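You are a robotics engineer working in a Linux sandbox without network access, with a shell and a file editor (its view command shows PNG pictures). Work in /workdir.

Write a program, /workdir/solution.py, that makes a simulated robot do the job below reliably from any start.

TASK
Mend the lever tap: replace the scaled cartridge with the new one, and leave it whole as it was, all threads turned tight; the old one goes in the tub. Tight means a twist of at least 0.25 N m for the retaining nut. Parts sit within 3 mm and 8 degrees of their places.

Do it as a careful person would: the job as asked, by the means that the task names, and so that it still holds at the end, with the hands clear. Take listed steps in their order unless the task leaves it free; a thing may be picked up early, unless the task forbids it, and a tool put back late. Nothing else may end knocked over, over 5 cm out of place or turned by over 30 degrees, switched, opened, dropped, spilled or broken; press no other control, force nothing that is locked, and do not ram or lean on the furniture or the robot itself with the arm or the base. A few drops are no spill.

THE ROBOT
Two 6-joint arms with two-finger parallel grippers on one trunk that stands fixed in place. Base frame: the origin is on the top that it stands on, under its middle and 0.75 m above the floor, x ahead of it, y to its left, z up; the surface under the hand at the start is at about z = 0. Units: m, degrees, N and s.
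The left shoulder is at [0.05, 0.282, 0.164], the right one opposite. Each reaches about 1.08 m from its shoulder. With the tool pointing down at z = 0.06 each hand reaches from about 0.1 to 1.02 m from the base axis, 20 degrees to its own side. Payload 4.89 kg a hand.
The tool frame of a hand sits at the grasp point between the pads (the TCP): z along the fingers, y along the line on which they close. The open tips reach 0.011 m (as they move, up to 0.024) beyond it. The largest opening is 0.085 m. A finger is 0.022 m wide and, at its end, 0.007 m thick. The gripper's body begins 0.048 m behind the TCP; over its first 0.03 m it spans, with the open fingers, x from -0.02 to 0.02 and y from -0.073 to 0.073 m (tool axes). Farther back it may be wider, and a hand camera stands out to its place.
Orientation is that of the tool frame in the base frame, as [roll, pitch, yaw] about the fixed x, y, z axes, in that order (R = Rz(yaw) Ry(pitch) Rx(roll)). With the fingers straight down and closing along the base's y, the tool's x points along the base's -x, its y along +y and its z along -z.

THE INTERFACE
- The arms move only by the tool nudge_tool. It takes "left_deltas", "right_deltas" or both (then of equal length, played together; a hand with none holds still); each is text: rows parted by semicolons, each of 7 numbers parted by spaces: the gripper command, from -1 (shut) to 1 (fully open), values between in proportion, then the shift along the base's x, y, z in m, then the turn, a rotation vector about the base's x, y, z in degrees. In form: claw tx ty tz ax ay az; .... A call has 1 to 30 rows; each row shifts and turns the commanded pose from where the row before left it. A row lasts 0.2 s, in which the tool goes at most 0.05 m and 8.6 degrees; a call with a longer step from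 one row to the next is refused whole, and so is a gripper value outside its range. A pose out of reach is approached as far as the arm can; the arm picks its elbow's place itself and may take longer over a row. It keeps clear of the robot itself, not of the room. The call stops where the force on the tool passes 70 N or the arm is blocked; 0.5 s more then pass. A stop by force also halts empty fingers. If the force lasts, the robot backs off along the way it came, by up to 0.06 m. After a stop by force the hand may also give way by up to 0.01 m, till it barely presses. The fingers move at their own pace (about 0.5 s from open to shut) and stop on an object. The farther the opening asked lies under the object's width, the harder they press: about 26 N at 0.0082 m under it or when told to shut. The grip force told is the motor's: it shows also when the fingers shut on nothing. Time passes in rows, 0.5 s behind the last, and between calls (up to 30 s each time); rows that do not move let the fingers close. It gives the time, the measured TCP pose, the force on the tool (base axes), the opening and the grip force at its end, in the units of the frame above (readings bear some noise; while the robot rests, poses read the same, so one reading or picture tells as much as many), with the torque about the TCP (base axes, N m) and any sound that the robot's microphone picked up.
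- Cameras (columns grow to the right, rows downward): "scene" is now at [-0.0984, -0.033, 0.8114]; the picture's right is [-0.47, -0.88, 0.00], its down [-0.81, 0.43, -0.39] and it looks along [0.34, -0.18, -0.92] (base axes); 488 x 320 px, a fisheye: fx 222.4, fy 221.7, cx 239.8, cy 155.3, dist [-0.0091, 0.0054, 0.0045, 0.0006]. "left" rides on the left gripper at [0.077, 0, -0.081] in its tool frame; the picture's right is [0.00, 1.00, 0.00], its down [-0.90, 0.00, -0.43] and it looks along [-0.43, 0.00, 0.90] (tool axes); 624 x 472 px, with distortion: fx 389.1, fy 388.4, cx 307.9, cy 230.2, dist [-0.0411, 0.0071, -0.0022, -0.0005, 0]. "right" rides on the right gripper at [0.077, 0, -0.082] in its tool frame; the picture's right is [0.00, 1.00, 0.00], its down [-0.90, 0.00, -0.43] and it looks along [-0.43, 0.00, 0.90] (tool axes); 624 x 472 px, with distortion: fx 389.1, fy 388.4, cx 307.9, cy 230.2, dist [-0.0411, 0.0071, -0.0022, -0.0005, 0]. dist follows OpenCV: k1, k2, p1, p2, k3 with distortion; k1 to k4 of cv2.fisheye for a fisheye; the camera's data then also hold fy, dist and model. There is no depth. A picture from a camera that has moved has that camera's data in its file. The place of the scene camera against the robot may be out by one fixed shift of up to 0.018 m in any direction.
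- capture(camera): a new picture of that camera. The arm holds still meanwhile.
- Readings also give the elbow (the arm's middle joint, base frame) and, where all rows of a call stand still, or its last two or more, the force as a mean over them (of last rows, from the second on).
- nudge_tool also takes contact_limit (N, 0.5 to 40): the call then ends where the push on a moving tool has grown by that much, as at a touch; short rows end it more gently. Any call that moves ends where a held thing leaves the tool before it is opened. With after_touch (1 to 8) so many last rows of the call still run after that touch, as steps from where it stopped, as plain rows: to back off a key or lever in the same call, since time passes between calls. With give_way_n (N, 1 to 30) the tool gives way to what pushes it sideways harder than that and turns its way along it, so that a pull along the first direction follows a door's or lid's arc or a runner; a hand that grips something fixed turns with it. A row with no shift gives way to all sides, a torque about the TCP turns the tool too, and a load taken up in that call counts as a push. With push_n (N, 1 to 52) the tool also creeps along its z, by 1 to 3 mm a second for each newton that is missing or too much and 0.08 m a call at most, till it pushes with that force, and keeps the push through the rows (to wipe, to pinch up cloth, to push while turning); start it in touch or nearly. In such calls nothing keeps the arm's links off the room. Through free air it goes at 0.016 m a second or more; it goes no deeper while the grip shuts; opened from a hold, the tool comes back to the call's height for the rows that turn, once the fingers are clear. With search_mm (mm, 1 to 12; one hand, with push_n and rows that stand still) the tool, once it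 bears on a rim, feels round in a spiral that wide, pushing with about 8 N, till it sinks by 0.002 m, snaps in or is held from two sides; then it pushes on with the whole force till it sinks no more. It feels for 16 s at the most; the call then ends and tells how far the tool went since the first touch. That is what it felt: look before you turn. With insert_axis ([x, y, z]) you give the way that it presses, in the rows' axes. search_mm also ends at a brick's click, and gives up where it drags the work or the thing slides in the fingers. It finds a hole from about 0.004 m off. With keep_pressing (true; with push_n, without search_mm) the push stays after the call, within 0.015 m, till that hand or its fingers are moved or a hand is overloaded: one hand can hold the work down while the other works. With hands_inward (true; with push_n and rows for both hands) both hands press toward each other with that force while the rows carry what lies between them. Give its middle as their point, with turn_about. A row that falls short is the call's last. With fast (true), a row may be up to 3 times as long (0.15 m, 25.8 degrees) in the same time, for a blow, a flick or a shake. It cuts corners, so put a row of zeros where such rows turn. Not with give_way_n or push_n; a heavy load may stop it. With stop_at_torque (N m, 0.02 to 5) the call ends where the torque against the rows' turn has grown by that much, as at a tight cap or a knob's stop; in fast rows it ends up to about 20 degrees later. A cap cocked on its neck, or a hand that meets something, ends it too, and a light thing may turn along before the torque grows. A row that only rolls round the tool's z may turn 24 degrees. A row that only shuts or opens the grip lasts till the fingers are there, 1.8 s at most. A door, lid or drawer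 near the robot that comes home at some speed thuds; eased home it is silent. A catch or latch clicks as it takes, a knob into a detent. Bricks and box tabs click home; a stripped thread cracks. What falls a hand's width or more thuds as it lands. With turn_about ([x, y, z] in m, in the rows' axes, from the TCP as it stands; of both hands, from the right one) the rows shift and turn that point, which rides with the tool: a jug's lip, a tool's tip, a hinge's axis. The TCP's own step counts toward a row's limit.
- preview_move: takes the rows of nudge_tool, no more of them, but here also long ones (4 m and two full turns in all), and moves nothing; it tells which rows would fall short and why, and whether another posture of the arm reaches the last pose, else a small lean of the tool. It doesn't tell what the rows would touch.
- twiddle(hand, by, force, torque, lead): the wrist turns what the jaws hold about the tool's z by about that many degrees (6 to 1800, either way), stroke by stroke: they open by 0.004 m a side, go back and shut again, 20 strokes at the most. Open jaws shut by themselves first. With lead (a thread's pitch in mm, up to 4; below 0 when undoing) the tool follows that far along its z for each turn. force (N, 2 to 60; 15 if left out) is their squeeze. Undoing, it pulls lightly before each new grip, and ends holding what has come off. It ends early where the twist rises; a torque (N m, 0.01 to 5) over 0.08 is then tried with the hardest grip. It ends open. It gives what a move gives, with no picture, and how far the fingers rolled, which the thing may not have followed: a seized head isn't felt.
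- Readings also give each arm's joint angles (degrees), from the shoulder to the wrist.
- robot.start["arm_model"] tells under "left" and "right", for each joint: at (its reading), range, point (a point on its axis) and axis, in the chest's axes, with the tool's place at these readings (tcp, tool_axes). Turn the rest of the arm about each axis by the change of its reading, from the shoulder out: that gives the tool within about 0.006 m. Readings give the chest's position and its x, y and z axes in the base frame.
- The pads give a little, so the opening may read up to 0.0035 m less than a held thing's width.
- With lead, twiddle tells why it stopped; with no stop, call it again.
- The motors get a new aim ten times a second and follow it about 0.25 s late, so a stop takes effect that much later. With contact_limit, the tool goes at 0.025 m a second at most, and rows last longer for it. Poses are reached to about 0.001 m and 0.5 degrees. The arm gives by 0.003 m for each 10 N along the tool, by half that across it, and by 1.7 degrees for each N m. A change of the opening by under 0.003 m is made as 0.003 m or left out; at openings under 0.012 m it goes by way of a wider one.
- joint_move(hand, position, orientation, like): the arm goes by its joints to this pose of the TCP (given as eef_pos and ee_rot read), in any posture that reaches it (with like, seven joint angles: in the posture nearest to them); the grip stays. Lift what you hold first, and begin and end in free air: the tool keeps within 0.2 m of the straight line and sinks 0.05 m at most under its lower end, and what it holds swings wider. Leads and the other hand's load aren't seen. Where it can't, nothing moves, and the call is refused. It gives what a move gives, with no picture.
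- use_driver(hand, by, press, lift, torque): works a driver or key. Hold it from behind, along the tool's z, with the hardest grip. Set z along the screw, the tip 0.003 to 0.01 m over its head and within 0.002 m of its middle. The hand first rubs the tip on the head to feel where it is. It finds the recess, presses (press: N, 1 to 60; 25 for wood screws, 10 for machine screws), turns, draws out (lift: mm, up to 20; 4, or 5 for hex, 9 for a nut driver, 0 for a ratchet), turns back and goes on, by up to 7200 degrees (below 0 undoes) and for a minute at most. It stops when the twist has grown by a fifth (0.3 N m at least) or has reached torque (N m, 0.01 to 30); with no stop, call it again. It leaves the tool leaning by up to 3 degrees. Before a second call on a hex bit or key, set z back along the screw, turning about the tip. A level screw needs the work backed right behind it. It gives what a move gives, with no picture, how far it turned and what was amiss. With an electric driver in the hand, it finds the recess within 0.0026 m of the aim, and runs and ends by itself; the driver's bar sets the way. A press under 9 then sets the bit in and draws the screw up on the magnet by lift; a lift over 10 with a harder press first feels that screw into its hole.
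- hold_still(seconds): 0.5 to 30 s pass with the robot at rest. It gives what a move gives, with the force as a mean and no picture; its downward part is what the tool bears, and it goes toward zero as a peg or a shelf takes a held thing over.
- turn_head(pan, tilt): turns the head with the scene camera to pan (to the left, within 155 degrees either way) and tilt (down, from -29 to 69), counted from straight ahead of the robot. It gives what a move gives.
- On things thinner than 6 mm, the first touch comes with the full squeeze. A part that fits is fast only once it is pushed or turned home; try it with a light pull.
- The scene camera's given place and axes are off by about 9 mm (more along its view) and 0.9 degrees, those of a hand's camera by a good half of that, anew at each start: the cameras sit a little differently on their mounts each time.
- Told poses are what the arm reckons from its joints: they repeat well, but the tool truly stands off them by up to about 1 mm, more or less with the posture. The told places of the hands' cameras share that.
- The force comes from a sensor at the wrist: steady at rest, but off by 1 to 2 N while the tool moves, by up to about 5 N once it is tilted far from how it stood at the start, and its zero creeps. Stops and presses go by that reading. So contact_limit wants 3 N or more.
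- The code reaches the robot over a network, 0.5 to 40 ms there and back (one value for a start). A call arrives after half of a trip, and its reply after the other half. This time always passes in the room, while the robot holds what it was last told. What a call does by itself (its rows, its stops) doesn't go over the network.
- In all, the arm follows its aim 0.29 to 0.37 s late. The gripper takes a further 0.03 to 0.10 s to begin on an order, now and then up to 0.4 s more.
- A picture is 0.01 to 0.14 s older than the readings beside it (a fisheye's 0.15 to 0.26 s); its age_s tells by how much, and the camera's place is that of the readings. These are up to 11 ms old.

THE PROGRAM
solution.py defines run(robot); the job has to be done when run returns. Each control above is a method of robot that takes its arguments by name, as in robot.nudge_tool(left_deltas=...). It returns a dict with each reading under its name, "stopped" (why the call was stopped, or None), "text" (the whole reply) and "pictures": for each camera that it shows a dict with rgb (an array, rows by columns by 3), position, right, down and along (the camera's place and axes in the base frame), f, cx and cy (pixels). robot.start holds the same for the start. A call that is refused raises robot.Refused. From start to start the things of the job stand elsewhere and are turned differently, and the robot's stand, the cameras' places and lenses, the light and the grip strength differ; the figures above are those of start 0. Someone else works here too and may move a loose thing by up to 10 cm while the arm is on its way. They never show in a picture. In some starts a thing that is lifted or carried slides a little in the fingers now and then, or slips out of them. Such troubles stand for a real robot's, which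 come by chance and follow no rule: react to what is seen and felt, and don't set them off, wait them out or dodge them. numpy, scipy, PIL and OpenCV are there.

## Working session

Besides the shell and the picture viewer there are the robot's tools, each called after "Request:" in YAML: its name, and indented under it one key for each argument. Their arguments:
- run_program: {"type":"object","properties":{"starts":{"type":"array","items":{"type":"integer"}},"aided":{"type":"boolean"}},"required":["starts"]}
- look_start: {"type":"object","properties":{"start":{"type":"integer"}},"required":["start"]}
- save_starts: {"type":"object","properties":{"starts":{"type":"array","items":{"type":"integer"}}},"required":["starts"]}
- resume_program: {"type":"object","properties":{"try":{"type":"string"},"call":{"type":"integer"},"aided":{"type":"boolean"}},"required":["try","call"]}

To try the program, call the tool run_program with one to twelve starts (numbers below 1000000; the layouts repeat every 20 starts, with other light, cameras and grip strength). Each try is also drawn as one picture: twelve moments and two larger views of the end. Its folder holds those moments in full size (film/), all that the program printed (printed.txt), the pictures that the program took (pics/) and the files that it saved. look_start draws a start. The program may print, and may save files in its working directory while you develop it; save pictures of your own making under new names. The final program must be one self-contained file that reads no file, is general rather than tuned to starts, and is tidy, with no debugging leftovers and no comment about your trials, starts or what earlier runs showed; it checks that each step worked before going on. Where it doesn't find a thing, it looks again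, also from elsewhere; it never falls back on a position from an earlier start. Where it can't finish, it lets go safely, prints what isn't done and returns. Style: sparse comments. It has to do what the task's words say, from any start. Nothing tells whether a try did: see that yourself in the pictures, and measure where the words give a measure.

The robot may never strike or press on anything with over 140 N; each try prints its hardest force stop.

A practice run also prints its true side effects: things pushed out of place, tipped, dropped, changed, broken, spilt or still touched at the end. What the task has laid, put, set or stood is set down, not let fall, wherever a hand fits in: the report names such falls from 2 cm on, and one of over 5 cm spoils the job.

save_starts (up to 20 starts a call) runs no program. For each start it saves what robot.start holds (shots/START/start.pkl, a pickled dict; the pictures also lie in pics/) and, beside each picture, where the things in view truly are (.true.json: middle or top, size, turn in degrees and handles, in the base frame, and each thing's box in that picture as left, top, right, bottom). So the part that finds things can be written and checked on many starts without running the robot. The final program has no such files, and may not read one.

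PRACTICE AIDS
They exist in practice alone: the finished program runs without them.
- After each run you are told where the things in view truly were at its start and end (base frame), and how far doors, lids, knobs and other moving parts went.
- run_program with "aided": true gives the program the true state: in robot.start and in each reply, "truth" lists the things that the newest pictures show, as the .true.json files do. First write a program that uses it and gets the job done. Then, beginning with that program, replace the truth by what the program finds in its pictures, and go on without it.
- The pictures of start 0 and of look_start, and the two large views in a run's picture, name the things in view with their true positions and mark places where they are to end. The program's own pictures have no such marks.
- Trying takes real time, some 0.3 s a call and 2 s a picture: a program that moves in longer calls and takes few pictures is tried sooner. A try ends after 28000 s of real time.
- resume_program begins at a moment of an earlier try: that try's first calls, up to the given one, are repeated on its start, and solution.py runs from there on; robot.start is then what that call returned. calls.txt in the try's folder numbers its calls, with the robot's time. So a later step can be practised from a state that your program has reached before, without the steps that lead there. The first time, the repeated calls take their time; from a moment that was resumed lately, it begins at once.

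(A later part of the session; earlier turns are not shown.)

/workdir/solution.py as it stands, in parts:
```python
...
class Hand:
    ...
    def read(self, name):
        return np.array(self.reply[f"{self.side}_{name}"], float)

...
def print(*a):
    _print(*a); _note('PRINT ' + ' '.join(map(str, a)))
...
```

```bash
cd /workdir && cp dev/core_v1.py solution.py && cat > dev/rec.py <<'EOF'
import sys,re,glob
short={'levlev':'lev','shrshr':'shr','retnut':'nut','thrrin':'ring','newcar':'new','scacar':'old'}
for d in sys.argv[1:]:
    L=open(d+'/log.txt').read().split('\n'); print('=====',d); last=''; trouble=False
    for i,l in enumerate(L):
        if l.startswith('  #'):
            last=l
        if l.startswith(('PRINT','DROP','REFUSED')): print(i,l[:150])
        elif l.startswith(('    fit_lie','    suspects')) and i>40:
            w=last.split(); part=short.get(w[2],''); m=re.search(r' '+part+r'\(.*?\)',last)
            print(i,w[0],l.strip().replace('[','').replace(']','').replace('.0,',',').replace('. ',' ').replace('  ',' ').replace('handle 0 0 0. ','').replace('handle 0 0 0 ',''),'| true',m[0] if m else None)
        elif l.startswith('    plan_turn'): print(i,l)
EOF
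python dev/rec.py runs/020_start14[2-6]
```

```text
===== runs/020_start142
132 DROP ('take_off', 'retaining nut') at [366. 142.  59.]
133 PRINT Trying again: practice drop
148 #25 suspects retaining nut 362, 87, 420, -123, 420, 73, 398, 107.0 | true  nut(367 90 f5 y221)
155 #28 fit_lie retaining nut at 362 87  0 -> 366.2 90.4 19 tilt 1 way -87 fit 0.64 skin 1, 1, 1 cpu 1.8 | true  nut(367 90 f5 y221)
234 DROP ('put_on', 'new cartridge') at [219. 132. 123.]
235 PRINT Trying again: practice drop
250 #43 suspects new cartridge 218, 133.0 | true  new(220 133 f5 y166)
257 #46 fit_lie new cartridge at 218 133  0 -> 217.6 133.4 41.2 tilt 0 way 0 fit 0.60 skin 1, 1, 1 cpu 1.6 | true  new(220 133 f5 y166)
303 DROP ('put_on', 'thrust ring') at [316.  60. 116.]
304 PRINT Trying again: practice drop
319 #57 suspects thrust ring 420, -125, 244, -109, 420, 153, 340, 75.0 | true  ring(344 79 f5 y-1)
326 #60 fit_lie thrust ring at 420 -125  0 -> 412.4 -153.4  21.4 tilt 94 way -1 fit 0.42 skin 1, 1, 1 cpu 1.0 | true None
327 PRINT Trying again: the fingers do not fit round the thrust ring
340 #64 suspects thrust ring 420, -129, 246, -111, 420, 153, 340, 77.0 | true  ring(344 79 f5 y-1)
347 #67 fit_lie thrust ring at 420 -129  0 -> 412.8 -156.2  24.4 tilt 94 way -1 fit 0.42 skin 1, 1, 1 cpu 1.0 | true None
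348 PRINT Trying again: the fingers do not fit round the thrust ring
361 #71 suspects thrust ring 420, -125, 248, -111, 420, 153, 340, 75.0 | true  ring(344 79 f5 y-1)
368 #74 fit_lie thrust ring at 420 -125  0 -> 448.2 -146.8  31 tilt 76 way -1 fit 0.43 skin 1, 1, 1 cpu 0.9 | true None
369 PRINT Trying again: the fingers do not fit round the thrust ring
382 #78 suspects thrust ring 420, -125, 244, -109, 420, 151, 340, 75.0 | true  ring(344 79 f5 y-1)
389 #81 fit_lie thrust ring at 420 -125  0 -> 413 -153.6  19.2 tilt 94 way -1 fit 0.41 skin 1, 1, 1 cpu 1.0 | true None
390 PRINT Trying again: the fingers do not fit round the thrust ring
403 #85 suspects thrust ring 252, -115, 420, -125, 420, 153, 340, 75.0 | true  ring(344 79 f5 y-1)
410 #88 fit_lie thrust ring at 252 -115  0 -> 263 -113.4  26.8 tilt 89 way 0 fit 0.43 skin 0, 1, 0 cpu 1.0 | true None
417 #91 fit_lie thrust ring at 420 -125  0 -> 447.6 -143.8  40.7 tilt 76 way -0 fit 0.42 skin 1, 1, 1 cpu 1.0 | true None
418 PRINT Stopped: the fingers do not fit round the thrust ring. Not done: fit the thrust ring, fit the retaining nut, fit the shroud, fit the lever.
===== runs/020_start143
176 DROP ('scrap', 'scaled cartridge') at [210.  20. 173.]
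177 PRINT Trying again: practice drop
251 PRINT Trying again: stopped in row 5 (right hand): the held thing left the tool; the commanded pose is now the measured one
266 #44 suspects thrust ring 370, 150, 198, -110, 370, -110, 370, 212.0 | true  ring(286 90 f5 y12)
275 #48 fit_lie thrust ring at 198 -110  0 -> 213.6 -106.2  24.8 tilt 96 way -180 fit 0.40 skin 1, 1, 1 cpu 1.0 | true None
276 PRINT Trying again: the fingers do not fit round the thrust ring
289 #52 suspects thrust ring 370, 152, 194, -108, 370, -108, 282, 86.0 | true  ring(286 90 f5 y12)
298 #56 fit_lie thrust ring at 194 -108  0 -> 211.6 -111.2  34.5 tilt 78 way 3 fit 0.41 skin 1, 0, 1 cpu 1.0 | true None
299     plan_turn [ 211.6 -111.2   55.2    0.9    0. ] width 0.039 end lean -12 end tilt -90
306 PRINT Trying again: the fingers missed their hold
321 #60 suspects thrust ring 370, 152, 196, -110, 370, -104, 280, 86.0 | true  ring(286 90 f5 y12)
330 #64 fit_lie thrust ring at 196 -110  0 -> 214.4 -107  17.8 tilt 96 way -180 fit 0.42 skin 1, 1, 1 cpu 1.0 | true None
331 PRINT Trying again: the fingers do not fit round the thrust ring
344 #68 suspects thrust ring 370, 150, 200, -112, 370, -106, 280, 86.0 | true  ring(286 90 f5 y12)
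353 #72 fit_lie thrust ring at 200 -112  0 -> 212.8 -113.4  28 tilt 97 way -178 fit 0.46 skin 1, 1, 1 cpu 0.9 | true None
354 PRINT Trying again: the fingers do not fit round the thrust ring
367 #76 suspects thrust ring 370, 152, 198, -112, 370, -108, 280, 86.0 | true  ring(286 90 f5 y12)
376 #80 fit_lie thrust ring at 198 -112  0 -> 177.8 -122.8  43.3 tilt 37 way -147 fit 0.36 skin 0, 0, 0 cpu 1.0 | true None
383 #83 fit_lie thrust ring at 370 -108  0 -> 353.4 -104  29.6 tilt 73 way 2 fit 0.35 skin 0, 1, 0 cpu 1.0 | true None
390 #86 fit_lie thrust ring at 280 86  0 -> 285  90  7.8 tilt 6 way 17 fit 0.76 skin 1, 1, 1 cpu 0.9 | true  ring(286 90 f5 y12)
391     plan_turn [285.   90.   28.5 197.3   0. ] width 0.039 end lean -6 end tilt -0
413 #89 fit_lie thrust ring at 314 95  0 -> 312  95.2  8.6 tilt 1 way -125 fit 0.76 skin 1, 1, 1 cpu 0.9 | true  ring(312 95 f5 y177)
429 DROP ('put_on', 'thrust ring') at [265.  61. 115.]
430 PRINT Stopped: practice drop. Not done: fit the thrust ring, fit the retaining nut, fit the shroud, fit the lever.
===== runs/020_start144
54 DROP ('take_off', 'lever') at [259.  19. 178.]
55 PRINT Trying again: practice drop
70 #19 suspects lever 419, 184.0 | true  lev(220 18 f57 y9 T57)
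73 #20 suspects lever 243, -54.0 | true  lev(220 18 f57 y9 T57)
80 #23 fit_lie lever at 243 -54  0 -> 217.8 -68.3 20 tilt 76 way 90 handle 0.99 0.02 -0.12 fit 0.27 skin 1, 1, 1 cpu 1.3 | true  lev(110 -229 f-9 y-68 T175)
87 #26 fit_lie lever at 260 20 109 -> 254.5 23.6 121.1 tilt 24 way -153 handle -0.93 -0.03 -0.38 fit 0.28 skin 1, 1, 1 cpu 1.0 | true  lev(110 -229 f-9 y-68 T175)
88 PRINT Trying again: the lever is not to be found
101 #30 suspects lever 131, -212, 91, -200, 133, -252, 121, -172.0 | true  lev(110 -229 f-9 y-68 T175)
103 PRINT Trying again: the hand fell short of its aim
116 #34 suspects lever 131, -212, 93, -198, 133, -252, 125, -172.0 | true  lev(110 -229 f-9 y-68 T175)
118 PRINT Trying again: the hand fell short of its aim
131 #38 suspects lever 131, -212, 91, -200, 133, -252, 121, -172.0 | true  lev(110 -229 f-9 y-68 T175)
133 PRINT Trying again: the hand fell short of its aim
146 #42 suspects lever 131, -212, 91, -202, 133, -252, 119, -172.0 | true  lev(110 -229 f-9 y-68 T175)
148 PRINT Stopped: the hand fell short of its aim. Not done: take off the lever, take off the shroud, take off the retaining nut, take off the thrust ring
===== runs/020_start145
55 DROP ('take_off', 'lever') at [375.  53.  58.]
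56 PRINT Trying again: practice drop
71 #19 suspects lever 366, 61, 326, 63, 286, 65, 420, -55.0 | true  lev(341 61 f5 y-1)
78 #22 fit_lie lever at 366 61  0 -> 373  60.3 14.5 tilt 7 way 159 handle -0.99 -0.03 -0.11 fit 0.51 skin 1, 1, 1 cpu 1.2 | true  lev(341 61 f5 y-1)
79     plan_turn [367.6  60.   29.6 183.4 -20. ] width 0.046 end lean -13 end tilt -0
88 PRINT Trying again: there is no room for the arm
90 PRINT While letting go: there is no room for the arm
92 PRINT While letting go: there is no room for the arm
94 PRINT While letting go: there is no room for the arm
104 #25 suspects lever 376, 55, 336, 47, 416, 49, 296, 43.0 | true  lev(350 49 f5 y10)
111 #28 fit_lie lever at 376 55  0 -> 382.2 53.3 14.5 tilt 18 way 169 handle -0.93 -0.23 -0.29 fit 0.59 skin 1, 1, 1 cpu 1.1 | true  lev(350 49 f5 y10)
112     plan_turn [382.2  53.3  27.    7.2   0. ] width 0.046 end lean -17 end tilt -0
136 #31 fit_lie lever at 377 -94  0 -> 369.5 -96.3 14.3 tilt 7 way 147 handle -0.99 -0.11 -0.09 fit 0.52 skin 1, 1, 1 cpu 1.2 | true  lev(338 -97 f5 y4)
137     plan_turn [369.5 -96.3  26.9   3.9   0. ] width 0.046 end lean -5 end tilt -0
159 #34 fit_lie lever at 377 -94  0 -> 376.1 -94.1 14.3 tilt 9 way 169 handle -0.99 0.07 -0.15 fit 0.53 skin 1, 1, 1 cpu 1.2 | true  lev(344 -94 f5 y0)
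160     plan_turn [376.1 -94.1  26.9  -6.3   0. ] width 0.046 end lean -9 end tilt -0
182 #37 fit_lie lever at 377 -94  0 -> 374.7 -93.7 14.5 tilt 5 way -173 handle -0.99 -0.12 -0.09 fit 0.52 skin 1, 1, 1 cpu 1.3 | true  lev(343 -96 f5 y5)
216 DROP ('take_off', 'shroud') at [260. 120. 187.]
217 PRINT Trying again: practice drop
292 DROP ('take_off', 'retaining nut') at [364. 271.  60.]
293 PRINT Trying again: practice drop
308 #51 suspects retaining nut 360, 203, 420, -15, 420, 191, 418, -55.0 | true  nut(364 203 f5 y210)
315 #54 fit_lie retaining nut at 360 203  0 -> 364 202.9 17.6 tilt 1 way -29 fit 0.66 skin 1, 1, 1 cpu 1.5 | true  nut(364 203 f5 y210)
349 DROP ('take_off', 'thrust ring') at [365. 196.  40.]
350 PRINT Trying again: practice drop
365 #62 suspects thrust ring 420, -11, 348, 185, 420, 255, 420, 313.0 | true  ring(355 188 f5 y1)
372 #65 fit_lie thrust ring at 420 -11  0 -> 404.6 -6.7 26.8 tilt 73 way 1 fit 0.36 skin 0, 1, 0 cpu 1.0 | true None
379 #68 fit_lie thrust ring at 348 185  0 -> 353.8 187.7  8.6 tilt 1 way -125 fit 0.77 skin 1, 1, 1 cpu 0.8 | true  ring(355 188 f5 y1)
466 DROP ('put_on', 'thrust ring') at [285. 139. 159.]
467 PRINT Trying again: practice drop
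482 #85 suspects thrust ring 316, 163, 420, -9, 246, -7, 420, 253.0 | true  ring(319 163 f4 y5 T31)
489 #88 fit_lie thrust ring at 316 163  0 -> 318.8 162.7 18.1 tilt 35 way -1 fit 0.73 skin 1, 1, 1 cpu 1.1 | true  ring(319 163 f4 y5 T31)
490     plan_turn [324.2 162.6  38.1 178.9  15. ] width 0.039 end lean -20 end tilt -0
500 PRINT Trying again: stopped in row 16 (right hand): the held thing left the tool; the commanded pose is now the measured one
515 #92 suspects thrust ring 420, -11, 312, 201, 246, -7, 420, 255.0 | true  ring(316 204 f2 y-62 T21)
522 #95 fit_lie thrust ring at 420 -11  0 -> 413.8 11.5 16.4 tilt 91 way 8 fit 0.39 skin 1, 1, 1 cpu 1.2 | true None
529 #98 fit_lie thrust ring at 312 201  0 -> 315 204.1 14.5 tilt 22 way 91 fit 0.77 skin 1, 1, 1 cpu 1.2 | true  ring(316 204 f2 y-62 T21)
530     plan_turn [315.  204.1  28.2 -88.7   0. ] width 0.039 end lean -22 end tilt -0
549 #101 fit_lie thrust ring at 304 246  0 -> 300 246.5  8.2 tilt 4 way -165 fit 0.77 skin 1, 1, 1 cpu 1.2 | true  ring(301 246 f5 y30)
677 PRINT Trying again: the shroud does not go on
737 DROP ('put_on', 'lever') at [318.  86. 164.]
738 PRINT Trying again: practice drop
753 #126 suspects lever 352, 67, 312, 71, 246, -7, 156, 251.0 | true  lev(329 66 f5 y-3)
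760 #129 fit_lie lever at 352 67  0 -> 360  63.7 16.5 tilt 3 way -66 handle -1  0.06 0.03 fit 0.48 skin 1, 1, 1 cpu 1.3 | true  lev(329 66 f5 y-3)
765     plan_turn [356.8  64.   28.6 174.6 -15. ] width 0.046 end lean -17 end tilt -0
773 PRINT Trying again: there is no room for the arm
775 PRINT While letting go: there is no room for the arm
777 PRINT While letting go: there is no room for the arm
779 PRINT While letting go: there is no room for the arm
789 #133 suspects lever 362, 55, 324, 41, 244, -7, 156, 251.0 | true  lev(338 47 f5 y18)
796 #136 fit_lie lever at 362 55  0 -> 369.6 56.3 14.5 tilt 18 way -179 handle -0.88 -0.36 -0.29 fit 0.59 skin 1, 1, 1 cpu 1.2 | true  lev(338 47 f5 y18)
797     plan_turn [369.6  56.3  27.   18.3   0. ] width 0.046 end lean -17 end tilt -0
820 #139 fit_lie lever at 377 -94  0 -> 368.5 -94.5 14.3 tilt 5 way 130 handle -1  -0  -0.05 fit 0.51 skin 1, 1, 1 cpu 1.5 | true  lev(337 -94 f5 y0)
855 PRINT The tap is mended and the scaled cartridge is in the tub.
===== runs/020_start146
55 DROP ('take_off', 'lever') at [240.   2. 178.]
56 PRINT Trying again: practice drop
71 #19 suspects lever 100, -28, 68, -4, 370, 200, 132, -52.0 | true  lev(86 -17 f-3 y131 T178)
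76 #21 suspects lever 68, 14, 50, -22, 118, -52.0 | true  lev(86 -17 f-3 y131 T178)
85 #25 fit_lie lever at 210 20 109 -> 206.9 15.1 121.5 tilt 26 way -62 handle -0.93 0.21 0.3 fit 0.32 skin 1, 1, 1 cpu 1.2 | true  lev(86 -17 f-3 y131 T178)
86 PRINT Trying again: the lever is not to be found
99 #29 suspects lever 100, -28, 68, -4, 132, -52, 370, 202.0 | true  lev(86 -17 f-3 y131 T178)
104 #31 suspects lever 68, 14, 122, -122, 166, -126, 118, -56.0 | true  lev(86 -17 f-3 y131 T178)
111 #34 fit_lie lever at 166 -126  0 -> 186.1 -106.6  44.6 tilt 125 way -91 handle -0.21 0.56 -0.8 fit 0.32 skin 1, 1, 1 cpu 1.5 | true  lev(86 -17 f-3 y131 T178)
120 #38 fit_lie lever at 210 20 109 -> 187.1 12.1 129 tilt 91 way 70 handle -0.58 0.19 -0.79 fit 0.31 skin 1, 1, 1 cpu 1.2 | true  lev(86 -17 f-3 y131 T178)
121 PRINT Trying again: the lever is not to be found
134 #42 suspects lever 102, -30, 70, -6, 370, 200, 370, -160.0 | true  lev(86 -17 f-3 y131 T178)
141 #45 fit_lie lever at 370 -160  0 -> 374.1 -158  22.4 tilt 92 way -1 handle -0.04 -0.44 -0.9 fit 0.32 skin 1, 1, 1 cpu 1.3 | true  lev(86 -17 f-3 y131 T178)
144 #46 suspects lever 68, 14, 370, -38, 118, -54, 50, -22.0 | true  lev(86 -17 f-3 y131 T178)
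151 #49 fit_lie lever at 370 -38  0 -> 373.7 -27.2 21.8 tilt 94 way -0 handle -0.06 -0.24 -0.97 fit 0.31 skin 1, 1, 1 cpu 1.3 | true  lev(86 -17 f-3 y131 T178)
160 #53 fit_lie lever at 210 20 109 -> 181.9 13.7 128.6 tilt 91 way 70 handle -0.52 0.17 -0.83 fit 0.30 skin 1, 1, 1 cpu 1.2 | true  lev(86 -17 f-3 y131 T178)
161 PRINT Trying again: the lever is not to be found
174 #57 suspects lever 102, -30, 70, -6, 134, -54, 370, 204.0 | true  lev(86 -17 f-3 y131 T178)
179 #59 suspects lever 68, 14, 118, -52, 370, -48.0 | true  lev(86 -17 f-3 y131 T178)
188 #63 fit_lie lever at 370 -48  0 -> 373.5 -71.6 21.8 tilt 92 way -3 handle -0.04 -0.27 -0.96 fit 0.32 skin 1, 1, 1 cpu 1.4 | true  lev(86 -17 f-3 y131 T178)
195 #66 fit_lie lever at 210 20 109 -> 185.3 12.9 129.6 tilt 90 way 68 handle 0.09 -0.04 -1  fit 0.31 skin 1, 1, 1 cpu 1.3 | true  lev(86 -17 f-3 y131 T178)
196 PRINT Trying again: the lever is not to be found
209 #70 suspects lever 100, -30, 68, -6, 132, -54, 370, 202.0 | true  lev(86 -17 f-3 y131 T178)
214 #72 suspects lever 68, 14, 122, -124, 118, -54, 370, -54.0 | true  lev(86 -17 f-3 y131 T178)
223 #76 fit_lie lever at 370 -54  0 -> 374.1 -58.8 19.6 tilt 92 way 1 handle 0.01 0.78 0.63 fit 0.32 skin 1, 1, 1 cpu 1.1 | true  lev(86 -17 f-3 y131 T178)
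230 #79 fit_lie lever at 210 20 109 -> 185.5 12.9 132 tilt 90 way 68 handle 0.19 -0.08 -0.98 fit 0.31 skin 1, 1, 1 cpu 1.1 | true  lev(86 -17 f-3 y131 T178)
231 PRINT Stopped: the lever is not to be found. Not done: take off the lever, take off the shroud, take off the retaining nut, take off the thrust ring, 
```

```bash
cd /workdir && python dev/rec.py runs/020_start14[7-9] runs/020_start15* | cut -c1-175
```

```text
===== runs/020_start147
132 DROP ('take_off', 'retaining nut') at [316. 115.  59.]
133 PRINT Trying again: practice drop
148 #25 suspects retaining nut 316, 86, 372, -114, 372, 68, 352, 104.0 | true  nut(315 87 f5 y209)
155 #28 fit_lie retaining nut at 316 86  0 -> 316  86.8 17.4 tilt 1 way -173 fit 0.66 skin 1, 1, 1 cpu 1.6 | true  nut(315 87 f5 y209)
413 PRINT The tap is mended and the scaled cartridge is in the tub.
===== runs/020_start148
55 DROP ('take_off', 'lever') at [344. -30. 151.]
56 PRINT Trying again: practice drop
71 #19 suspects lever 366, -28, 380, -66, 420, 180, 420, -182.0 | true  lev(373 -48 f5 y109)
78 #22 fit_lie lever at 366 -28  0 -> 362.7 -20  16.7 tilt 6 way -21 handle 0.35 -0.93 -0.07 fit 0.49 skin 1, 1, 1 cpu 1.2 | true  lev(373 -48 f5 y109)
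79     plan_turn [362.7 -20.   36.3 112.4   0. ] width 0.046 end lean -4 end tilt -0
102 #25 fit_lie lever at 375 -196  0 -> 374.6 -196.8  16.1 tilt 3 way -82 handle -1  0.08 0.01 fit 0.50 skin 1, 1, 1 cpu 1.3 | true  lev(344 -195 f5 y-3)
191 DROP ('take_off', 'retaining nut') at [366. 142.  59.]
192 PRINT Trying again: practice drop
207 #36 suspects retaining nut 364, 90, 420, -182, 420, 180, 404, 88.0 | true  nut(366 91 f5 y222)
214 #39 fit_lie retaining nut at 364 90  0 -> 366.5 91  17.6 tilt 3 way -162 fit 0.61 skin 1, 1, 1 cpu 1.9 | true  nut(366 91 f5 y222)
293 DROP ('put_on', 'new cartridge') at [262. 116. 159.]
294 PRINT Trying again: practice drop
309 #54 suspects new cartridge 264, 170.0 | true  new(262 169 f5 y39)
316 #57 fit_lie new cartridge at 264 170  0 -> 262.9 169.8 40 tilt 1 way -117 fit 0.52 skin 1, 1, 1 cpu 1.4 | true  new(262 169 f5 y39)
516 PRINT The tap is mended and the scaled cartridge is in the tub.
===== runs/020_start149
54 DROP ('take_off', 'lever') at [260.  20. 179.]
55 PRINT Trying again: practice drop
70 #19 suspects lever 420, 216.0 | true  lev(227 20 f83 y-1 T26)
73 #20 suspects lever 186, 16, 420, -88.0 | true  lev(227 20 f83 y-1 T26)
75 PRINT Trying again: the hand fell short of its aim
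88 #24 suspects lever  | true  lev(227 19 f77 y1 T32)
91 #25 suspects lever 190, 16.0 | true  lev(227 19 f77 y1 T32)
93 PRINT Trying again: the hand fell short of its aim
106 #29 suspects lever 420, 216.0 | true  lev(227 19 f76 y1 T32)
109 #30 suspects lever 190, 14.0 | true  lev(227 19 f76 y1 T32)
111 PRINT Trying again: the hand fell short of its aim
124 #34 suspects lever 420, -204.0 | true  lev(227 19 f76 y1 T32)
131 #37 fit_lie lever at 420 -204  0 -> 423.8 -196.3  26.2 tilt 92 way -1 handle -0  -0.95 0.32 fit 0.35 skin 1, 1, 1 cpu 1.3 | true  lev(227 19 f76 y1 T32)
134 #38 suspects lever 420, -84, 188, 14, 402, -48.0 | true  lev(227 19 f76 y1 T32)
141 #41 fit_lie lever at 420 -84  0 -> 446.4 -94.7 52 tilt 103 way 174 handle -0.18 -0.91 0.37 fit 0.33 skin 1, 1, 1 cpu 1.1 | true  lev(227 19 f76 y1 T32)
148 #44 fit_lie lever at 188 14  0 -> 177  44.5 21.4 tilt 96 way -2 handle -0.09 0.3 -0.95 fit 0.37 skin 1, 1, 1 cpu 1.5 | true  lev(173 15 f65 y13 T7)
155 #47 fit_lie lever at 402 -48  0 -> 422.6 -34.1 20.4 tilt 87 way 1 handle -0.02 -0.62 0.79 fit 0.32 skin 1, 1, 1 cpu 1.2 | true  lev(173 15 f65 y13 T7)
162 #50 fit_lie lever at 260 20 109 -> 248.4 17.8 135.6 tilt 165 way -42 handle -0.98 -0.08 -0.18 fit 0.27 skin 1, 1, 1 cpu 1.3 | true  lev(173 15 f65 y13 T7)
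163 PRINT Trying again: the lever is not to be found
176 #54 suspects lever 114, 6, 200, -12, 420, -204.0 | true  lev(173 15 f65 y13 T7)
183 #57 fit_lie lever at 200 -12  0 -> 178.2  0.9 21.2 tilt 99 way 1 handle -0.15 0.01 -0.99 fit 0.34 skin 1, 1, 1 cpu 1.2 | true  lev(173 15 f65 y13 T7)
190 #60 fit_lie lever at 420 -204  0 -> 423.8 -229.1  21.6 tilt 93 way -0 handle -0.01 -0.99 -0.15 fit 0.34 skin 1, 1, 1 cpu 1.2 | true  lev(173 15 f65 y13 T7)
193 #61 suspects lever 420, -84, 104, -24, 402, -48, 186, 22.0 | true  lev(173 15 f65 y13 T7)
200 #64 fit_lie lever at 420 -84  0 -> 424 -111.1  16.8 tilt 92 way -1 handle 0.02 -0.54 0.84 fit 0.32 skin 1, 1, 1 cpu 1.2 | true  lev(173 15 f65 y13 T7)
207 #67 fit_lie lever at 402 -48  0 -> 423 -73.9 22.8 tilt 87 way -0 handle -0.04 -0.41 0.91 fit 0.32 skin 1, 1, 1 cpu 1.3 | true  lev(173 15 f65 y13 T7)
214 #70 fit_lie lever at 186 22  0 -> 173.6 36.5 16.4 tilt 89 way 180 handle -0.01 -0.01 -1  fit 0.38 skin 1, 1, 1 cpu 1.2 | true  lev(173 15 f65 y13 T7)
221 #73 fit_lie lever at 260 20 109 -> 247.8 21.8 138.8 tilt 165 way 56 handle -0.97 -0.17 -0.18 fit 0.27 skin 1, 1, 1 cpu 1.3 | true  lev(173 15 f65 y13 T7)
222 PRINT Stopped: the lever is not to be found. Not done: take off the lever, take off the shroud, take off the retaining nut, take off the thrust ring, 
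===== runs/020_start150
129 DROP ('take_off', 'retaining nut') at [365. 143.  58.]
130 PRINT Trying again: practice drop
145 #24 suspects retaining nut 363, 88, 421, -114, 403, 86, 385, 122.0 | true  nut(367 90 f5 y222)
152 #27 fit_lie retaining nut at 363 88  0 -> 367.1 89.7 17 tilt 3 way -94 fit 0.64 skin 1, 1, 1 cpu 1.6 | true  nut(367 90 f5 y222)
186 DROP ('take_off', 'thrust ring') at [316.  60. 115.]
187 PRINT Trying again: practice drop
202 #35 suspects thrust ring 421, -200, 421, -108, 421, 158, 407, -162.0 | true None
209 #38 fit_lie thrust ring at 421 -200  0 -> 410.7 -179.5  19.2 tilt 89 way -179 fit 0.41 skin 0, 1, 0 cpu 1.2 | true None
216 #41 fit_lie thrust ring at 421 -108  0 -> 409.3 -111.3  14.4 tilt 75 way 4 fit 0.36 skin 0, 1, 0 cpu 0.9 | true None
225 #45 fit_lie thrust ring at 407 -162  0 -> 377.1 -190.9  26.5 tilt 46 way 103 fit 0.42 skin 1, 1, 1 cpu 1.0 | true None
228 #46 suspects thrust ring 263, 26, 421, -100, 421, 160, 401, 308.0 | true None
235 #49 fit_lie thrust ring at 263 26  0 -> 247.3 25.3 45.9 tilt 58 way -45 fit 0.35 skin 0, 0, 0 cpu 1.0 | true None
242 #52 fit_lie thrust ring at 421 -100  0 -> 408.1 -109.5  17.6 tilt 75 way 3 fit 0.35 skin 0, 1, 0 cpu 1.2 | true None
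251 #56 fit_lie thrust ring at 260 20 97 -> 260.1 18.8 98 tilt 11 way -54 fit 0.53 skin 0, 0, 0 cpu 1.1 | true None
252 PRINT Trying again: the thrust ring is not to be found
265 #60 suspects thrust ring 421, -114, 421, 256, 421, 154, 397, 222.0 | true None
272 #63 fit_lie thrust ring at 421 -114  0 -> 408.9 -109.5  13.6 tilt 76 way 4 fit 0.37 skin 0, 1, 0 cpu 1.0 | true None
277 #65 suspects thrust ring 421, -96, 263, 26, 421, 160, 299, 8.0 | true None
284 #68 fit_lie thrust ring at 421 -96  0 -> 405.5 -106.5  26.4 tilt 75 way 3 fit 0.33 skin 0, 1, 0 cpu 0.9 | true None
291 #71 fit_lie thrust ring at 263 26  0 -> 239.5 13.3 41.2 tilt 73 way 93 fit 0.36 skin 0, 1, 0 cpu 0.9 | true None
300 #75 fit_lie thrust ring at 299  8  0 -> 288.5 21.1 50.5 tilt 81 way -178 fit 0.36 skin 1, 0, 1 cpu 0.9 | true None
307 #78 fit_lie thrust ring at 260 20 97 -> 259.5 18.6 101.1 tilt 6 way 45 fit 0.52 skin 0, 0, 0 cpu 1.0 | true None
308 PRINT Trying again: the thrust ring is not to be found
321 #82 suspects thrust ring 421, -200, 421, -108, 421, 154, 407, -162.0 | true None
328 #85 fit_lie thrust ring at 421 -200  0 -> 410.7 -182.1  20.8 tilt 90 way 180 fit 0.41 skin 0, 1, 0 cpu 1.0 | true None
335 #88 fit_lie thrust ring at 421 -108  0 -> 407.5 -110.5  18.6 tilt 74 way 3 fit 0.36 skin 0, 1, 0 cpu 1.0 | true None
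344 #92 fit_lie thrust ring at 407 -162  0 -> 377.7 -190.3  27.3 tilt 41 way 81 fit 0.42 skin 1, 1, 1 cpu 1.0 | true None
347 #93 suspects thrust ring 263, 26, 421, -98, 421, 160, 299, 8.0 | true None
354 #96 fit_lie thrust ring at 263 26  0 -> 254.9 18.1 -1.7 tilt 0 way 0 fit 0.35 skin 0, 1, 0 cpu 0.9 | true None
361 #99 fit_lie thrust ring at 421 -98  0 -> 409.3 -109.5  14.2 tilt 75 way 3 fit 0.36 skin 0, 1, 0 cpu 1.0 | true None
370 #103 fit_lie thrust ring at 299  8  0 -> 289.9 20.3 49 tilt 96 way -1 fit 0.39 skin 1, 0, 1 cpu 1.0 | true None
377 #106 fit_lie thrust ring at 260 20 97 -> 261.9 20.2 96.5 tilt 5 way -1 fit 0.53 skin 0, 0, 0 cpu 1.0 | true None
378 PRINT Trying again: the thrust ring is not to be found
391 #110 suspects thrust ring 421, -106, 421, -198, 421, 160, 407, -160.0 | true None
398 #113 fit_lie thrust ring at 421 -106  0 -> 408.9 -111.5  16.8 tilt 75 way 3 fit 0.36 skin 0, 1, 0 cpu 0.9 | true None
405 #116 fit_lie thrust ring at 421 -198  0 -> 415.5 -175.5  20.8 tilt 95 way -0 fit 0.41 skin 1, 1, 1 cpu 1.0 | true None
406 PRINT Trying again: the fingers do not fit round the thrust ring
419 #120 suspects thrust ring 421, -108, 421, 154, 421, -202.0 | true None
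426 #123 fit_lie thrust ring at 421 -108  0 -> 408.7 -106.3  17.6 tilt 75 way 3 fit 0.35 skin 0, 1, 0 cpu 0.9 | true None
435 #127 fit_lie thrust ring at 421 -202  0 -> 410.7 -187.7  20.8 tilt 91 way 179 fit 0.42 skin 0, 1, 0 cpu 0.9 | true None
438 #128 suspects thrust ring 263, 26, 421, -100, 421, 160, 421, 350.0 | true None
445 #131 fit_lie thrust ring at 263 26  0 -> 251.5 29.9 14.2 tilt 70 way 104 fit 0.34 skin 0, 1, 0 cpu 1.1 | true None
452 #134 fit_lie thrust ring at 421 -100  0 -> 409.5 -107.1  14.4 tilt 76 way 2 fit 0.36 skin 0, 1, 1 cpu 1.1 | true None
461 #138 fit_lie thrust ring at 260 20 97 -> 261.3 19.6 96.4 tilt 16 way 2 fit 0.53 skin 0, 0, 0 cpu 1.0 | true None
462 PRINT Stopped: the thrust ring is not to be found. Not done: take off the thrust ring, put the scaled cartridge in the tub, fit the new cartridge, fit
===== runs/020_start151
55 DROP ('take_off', 'lever') at [366. -92.  90.]
56 PRINT Trying again: practice drop
71 #19 suspects lever 309, -84, 353, -86, 419, 172, 405, 134.0 | true  lev(331 -87 f5 y1)
78 #22 fit_lie lever at 309 -84  0 -> 302.9 -84.6 48 tilt 92 way 89 handle 0.83 -0.03 -0.56 fit 0.39 skin 1, 1, 1 cpu 1.2 | true  lev(331 -87 f5 y1)
85 #25 fit_lie lever at 353 -86  0 -> 362.1 -86  15.1 tilt 2 way 50 handle -1  -0.05 0.03 fit 0.46 skin 1, 1, 1 cpu 1.2 | true  lev(331 -87 f5 y1)
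90     plan_turn [357.9 -86.1  30.6 180.6 -15. ] width 0.046 end lean -16 end tilt -0
106 PRINT Trying again: the lever found nothing to stand on
152 DROP ('take_off', 'shroud') at [327. -70. 141.]
153 PRINT Trying again: practice drop
168 #35 suspects shroud 357, -90, 321, -72, 419, -250, 325, -114.0 | true  shr(353 -88 f5 y-47 T180)
175 #38 fit_lie shroud at 357 -90  0 -> 352.1 -88.6 20.8 tilt 180 way 25 fit 0.65 skin 1, 1, 1 cpu 1.7 | true  shr(353 -88 f5 y-47 T180)
176     plan_turn [350.9 -82.7  37.5 -79.1  20. ] width 0.057 end lean -50 end tilt 90
196 #41 fit_lie shroud at 203 206  0 -> 207 201.5 34.8 tilt 90 way -0 fit 0.56 skin 1, 1, 1 cpu 1.5 | true  shr(207 202 f-4 y179 T90)
197     plan_turn [208.8 201.5  38.  179.6  30. ] width 0.057 end lean -50 end tilt -0
218 #44 fit_lie shroud at 203 216  0 -> 201.2 214.1 19.6 tilt 2 way 39 fit 0.54 skin 1, 1, 1 cpu 2.0 | true  shr(202 215 f5 y-55)
328 DROP ('scrap', 'scaled cartridge') at [260. -31. 195.]
329 PRINT Trying again: practice drop
430 DROP ('put_on', 'retaining nut') at [364.  83.  72.]
431 PRINT Trying again: practice drop
446 #76 suspects retaining nut 361, 84, 245, -158, 205, -154, 263, -194.0 | true  nut(364 84 f5 y-49)
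453 #79 fit_lie retaining nut at 361 84  0 -> 364.5 83.6 17 tilt 2 way 177 fit 0.62 skin 1, 1, 1 cpu 1.7 | true  nut(364 84 f5 y-49)
549 DROP ('put_on', 'shroud') at [260. -30. 187.]
550 PRINT Trying again: practice drop
565 #90 suspects shroud 299, -212, 267, -188, 241, -156, 263, -230.0 | true  shr(298 -206 f5 y225 T180)
572 #93 fit_lie shroud at 299 -212  0 -> 297.7 -206.6  20.7 tilt 179 way 153 fit 0.67 skin 1, 1, 1 cpu 1.6 | true  shr(298 -206 f5 y225 T180)
573     plan_turn [ 296.9 -206.1   31.4  -32.9    5. ] width 0.057 end lean 6 end tilt 180
593 #96 fit_lie shroud at 284 96  0 -> 284.1 96.5 20.1 tilt 177 way -8 fit 0.63 skin 1, 1, 1 cpu 1.9 | true  shr(284 97 f5 y228 T180)
594     plan_turn [291.1  92.1  27.  -32.2 -50. ] width 0.057 end lean 35 end tilt -90
613 #99 fit_lie shroud at 284 96  0 -> 289.7 97.3 34.2 tilt 89 way -29 fit 0.54 skin 1, 1, 1 cpu 1.7 | true  shr(290 98 f5 y228 T90)
614     plan_turn [292.1  95.8  36.6 -32.6 -50. ] width 0.057 end lean 35 end tilt 0
634 #102 fit_lie shroud at 374 66  0 -> 375.3 65.9 20.4 tilt 6 way 173 fit 0.55 skin 1, 1, 1 cpu 1.6 | true  shr(374 66 f5 y90)
635     plan_turn [375.3  65.9  24.1  -6.4   0. ] width 0.057 end lean -6 end tilt -0
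656 #105 fit_lie shroud at 374 -154  0 -> 373.9 -152.5  20.4 tilt 3 way -174 fit 0.56 skin 1, 1, 1 cpu 1.4 | true  shr(373 -152 f5 y96)
724 PRINT The tap is mended and the scaled cartridge is in the tub.
===== runs/020_start152
55 DROP ('take_off', 'lever') at [345. -30. 151.]
56 PRINT Trying again: practice drop
71 #19 suspects lever 354, -40, 420, -54, 420, -194, 398, -160.0 | true  lev(379 -48 f-4 y-17 T176)
78 #22 fit_lie lever at 354 -40  0 -> 349.8 -38.9 15.5 tilt 174 way -17 handle 0.95 -0.31 0.11 fit 0.62 skin 1, 1, 1 cpu 1.2 | true  lev(379 -48 f-4 y-17 T176)
79     plan_turn [347.8 -38.3  27.9 161.5 -10. ] width 0.046 end lean -4 end tilt -180
101 #25 fit_lie lever at 186 225  0 -> 186.4 226.3 14.9 tilt 178 way 72 handle -1  -0.07 -0.02 fit 0.54 skin 1, 1, 1 cpu 1.1 | true  lev(156 225 f-3 y182 T178)
102     plan_turn [197.6 226.7  30.9 182.2  35. ] width 0.046 end lean -50 end tilt 90
121 PRINT Trying again: stopped in row 16 (right hand): the force on the tool passed its limit at 70 N (the readings are from after the stop); the command
134 #29 suspects lever 144, 220, 184, 222, 104, 226, 420, -200.0 | true  lev(156 226 f5 y0)
141 #32 fit_lie lever at 144 220  0 -> 129.8 223.1 46.6 tilt 92 way -87 handle 0.67 0.06 -0.74 fit 0.39 skin 1, 1, 1 cpu 1.3 | true  lev(156 226 f5 y0)
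148 #35 fit_lie lever at 184 222  0 -> 187.6 225.5 14.7 tilt 8 way 163 handle -0.99 -0.06 -0.14 fit 0.49 skin 1, 1, 1 cpu 1.2 | true  lev(156 226 f5 y0)
149     plan_turn [187.6 225.5  27.3   2.1   0. ] width 0.046 end lean -8 end tilt -0
171 #38 fit_lie lever at 376 -195  0 -> 373.2 -195.3  14.1 tilt 6 way -180 handle -0.99 -0.02 -0.11 fit 0.48 skin 1, 1, 1 cpu 1.2 | true  lev(342 -194 f5 y-2)
172     plan_turn [ 3.732e+02 -1.953e+02  2.670e+01  3.000e-01  0.000e+00] width 0.046 end lean -6 end tilt -0
194 #41 fit_lie lever at 376 -195  0 -> 374.2 -194.1  14.3 tilt 8 way 173 handle -0.99 0  -0.15 fit 0.50 skin 1, 1, 1 cpu 1.3 | true  lev(343 -193 f5 y-2)
195     plan_turn [ 374.2 -194.1   26.9    0.4    0. ] width 0.046 end lean -8 end tilt -0
217 #44 fit_lie lever at 376 -195  0 -> 374.6 -195.3  13.1 tilt 5 way 171 handle -1  0  -0.09 fit 0.50 skin 1, 1, 1 cpu 1.3 | true  lev(343 -194 f5 y-2)
327 DROP ('take_off', 'thrust ring') at [331.  71.  92.]
328 PRINT Trying again: practice drop
343 #58 suspects thrust ring 304, 62, 420, -122, 420, 140, 420, 204.0 | true  ring(306 63 f17 y-3)
350 #61 fit_lie thrust ring at 304 62  0 -> 305.8 63.1 21 tilt 2 way -77 fit 0.76 skin 1, 1, 1 cpu 1.1 | true  ring(306 63 f17 y-3)
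408 DROP ('put_on', 'new cartridge') at [213. 110. 128.]
409 PRINT Trying again: practice drop
424 #73 suspects new cartridge 204, 122.0 | true  new(206 124 f5 y265)
431 #76 fit_lie new cartridge at 204 122  0 -> 206 122.7 41.8 tilt 0 way 0 fit 0.60 skin 1, 1, 1 cpu 1.3 | true  new(206 124 f5 y265)
505 DROP ('put_on', 'retaining nut') at [276.  31. 178.]
506 PRINT Trying again: practice drop
521 #92 suspects retaining nut 320, 54, 244, -108, 420, -114, 262, -144.0 | true  nut(319 55 f1 y58 T31)
528 #95 fit_lie retaining nut at 320 54  0 -> 319.6 55.1 28.5 tilt 31 way -1 fit 0.64 skin 1, 1, 1 cpu 1.8 | true  nut(319 55 f1 y58 T31)
529     plan_turn [321.8  54.9  36.6 177.   15. ] width 0.05 end lean -16 end tilt -0
547 #97 fit_lie retaining nut at 345 171  0 -> 341.5 172.2 16.4 tilt 1 way -173 fit 0.60 skin 1, 1 cpu 1.1 | true  nut(341 172 f5 y245)
641 DROP ('put_on', 'shroud') at [372. -46.  66.]
642 PRINT Trying again: practice drop
657 #108 suspects shroud 378, -108, 420, -110, 244, -108, 398, -144.0 | true  shr(372 -103 f5 y0)
664 #111 fit_lie shroud at 378 -108  0 -> 372.6 -102.7  18.9 tilt 4 way -175 fit 0.57 skin 1, 1, 1 cpu 1.7 | true  shr(372 -103 f5 y0)
710 DROP ('put_on', 'lever') at [ 375. -194.   58.]
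711 PRINT Trying again: practice drop
726 #121 suspects lever 372, -190, 244, -106, 332, -194, 412, -194.0 | true  lev(348 -194 f5 y0)
733 #124 fit_lie lever at 372 -190  0 -> 378.8 -194.3  14.3 tilt 4 way -169 handle -1  -0.04 -0.07 fit 0.50 skin 1, 1, 1 cpu 1.1 | true  lev(348 -194 f5 y0)
768 PRINT The tap is mended and the scaled cartridge is in the tub.
===== runs/020_start153
75 DROP ('take_off', 'shroud') at [294.  -2. 186.]
76 PRINT Trying again: practice drop
91 #21 suspects shroud 304, -6, 310, 34.0 | true  shr(267 15 f78 y0 T29)
98 #24 fit_lie shroud at 304 -6  0 -> 298.7 23.6 27.8 tilt 93 way 179 fit 0.42 skin 1, 1, 1 cpu 1.5 | true  shr(267 17 f79 y2 T26)
99     plan_turn [302.4  23.7  41.5 181.3  15. ] width 0.057 end lean 18 end tilt -90
107 PRINT Trying again: the fingers missed their hold
122 #28 suspects shroud 308, 8.0 | true  shr(264 20 f87 y1 T18)
129 #31 fit_lie shroud at 308  8  0 -> 298.3 23.2 33.2 tilt 92 way -179 fit 0.46 skin 1, 1, 1 cpu 1.6 | true  shr(264 20 f87 y1 T18)
130     plan_turn [299.   23.2  36.8 181.3  10. ] width 0.057 end lean 12 end tilt -90
136 PRINT Trying again: the fingers met something on the way to the shroud
211 DROP ('take_off', 'retaining nut') at [365. 115.  59.]
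212 PRINT Trying again: practice drop
227 #41 suspects retaining nut 362, 86, 190, -208, 402, 84, 230, -210.0 | true  nut(366 88 f5 y220)
234 #44 fit_lie retaining nut at 362 86  0 -> 366.5 88  17.4 tilt 2 way 169 fit 0.63 skin 1, 1, 1 cpu 1.8 | true  nut(366 88 f5 y220)
370 DROP ('put_on', 'retaining nut') at [364. 112.  75.]
371 PRINT Trying again: practice drop
386 #69 suspects retaining nut 360, 118, 238, -108, 262, -140, 198, -110.0 | true  nut(364 119 f5 y-5)
393 #72 fit_lie retaining nut at 360 118  0 -> 363.7 119  17.2 tilt 1 way 67 fit 0.63 skin 1, 1, 1 cpu 1.3 | true  nut(364 119 f5 y-5)
543 PRINT The tap is mended and the scaled cartridge is in the tub.
```

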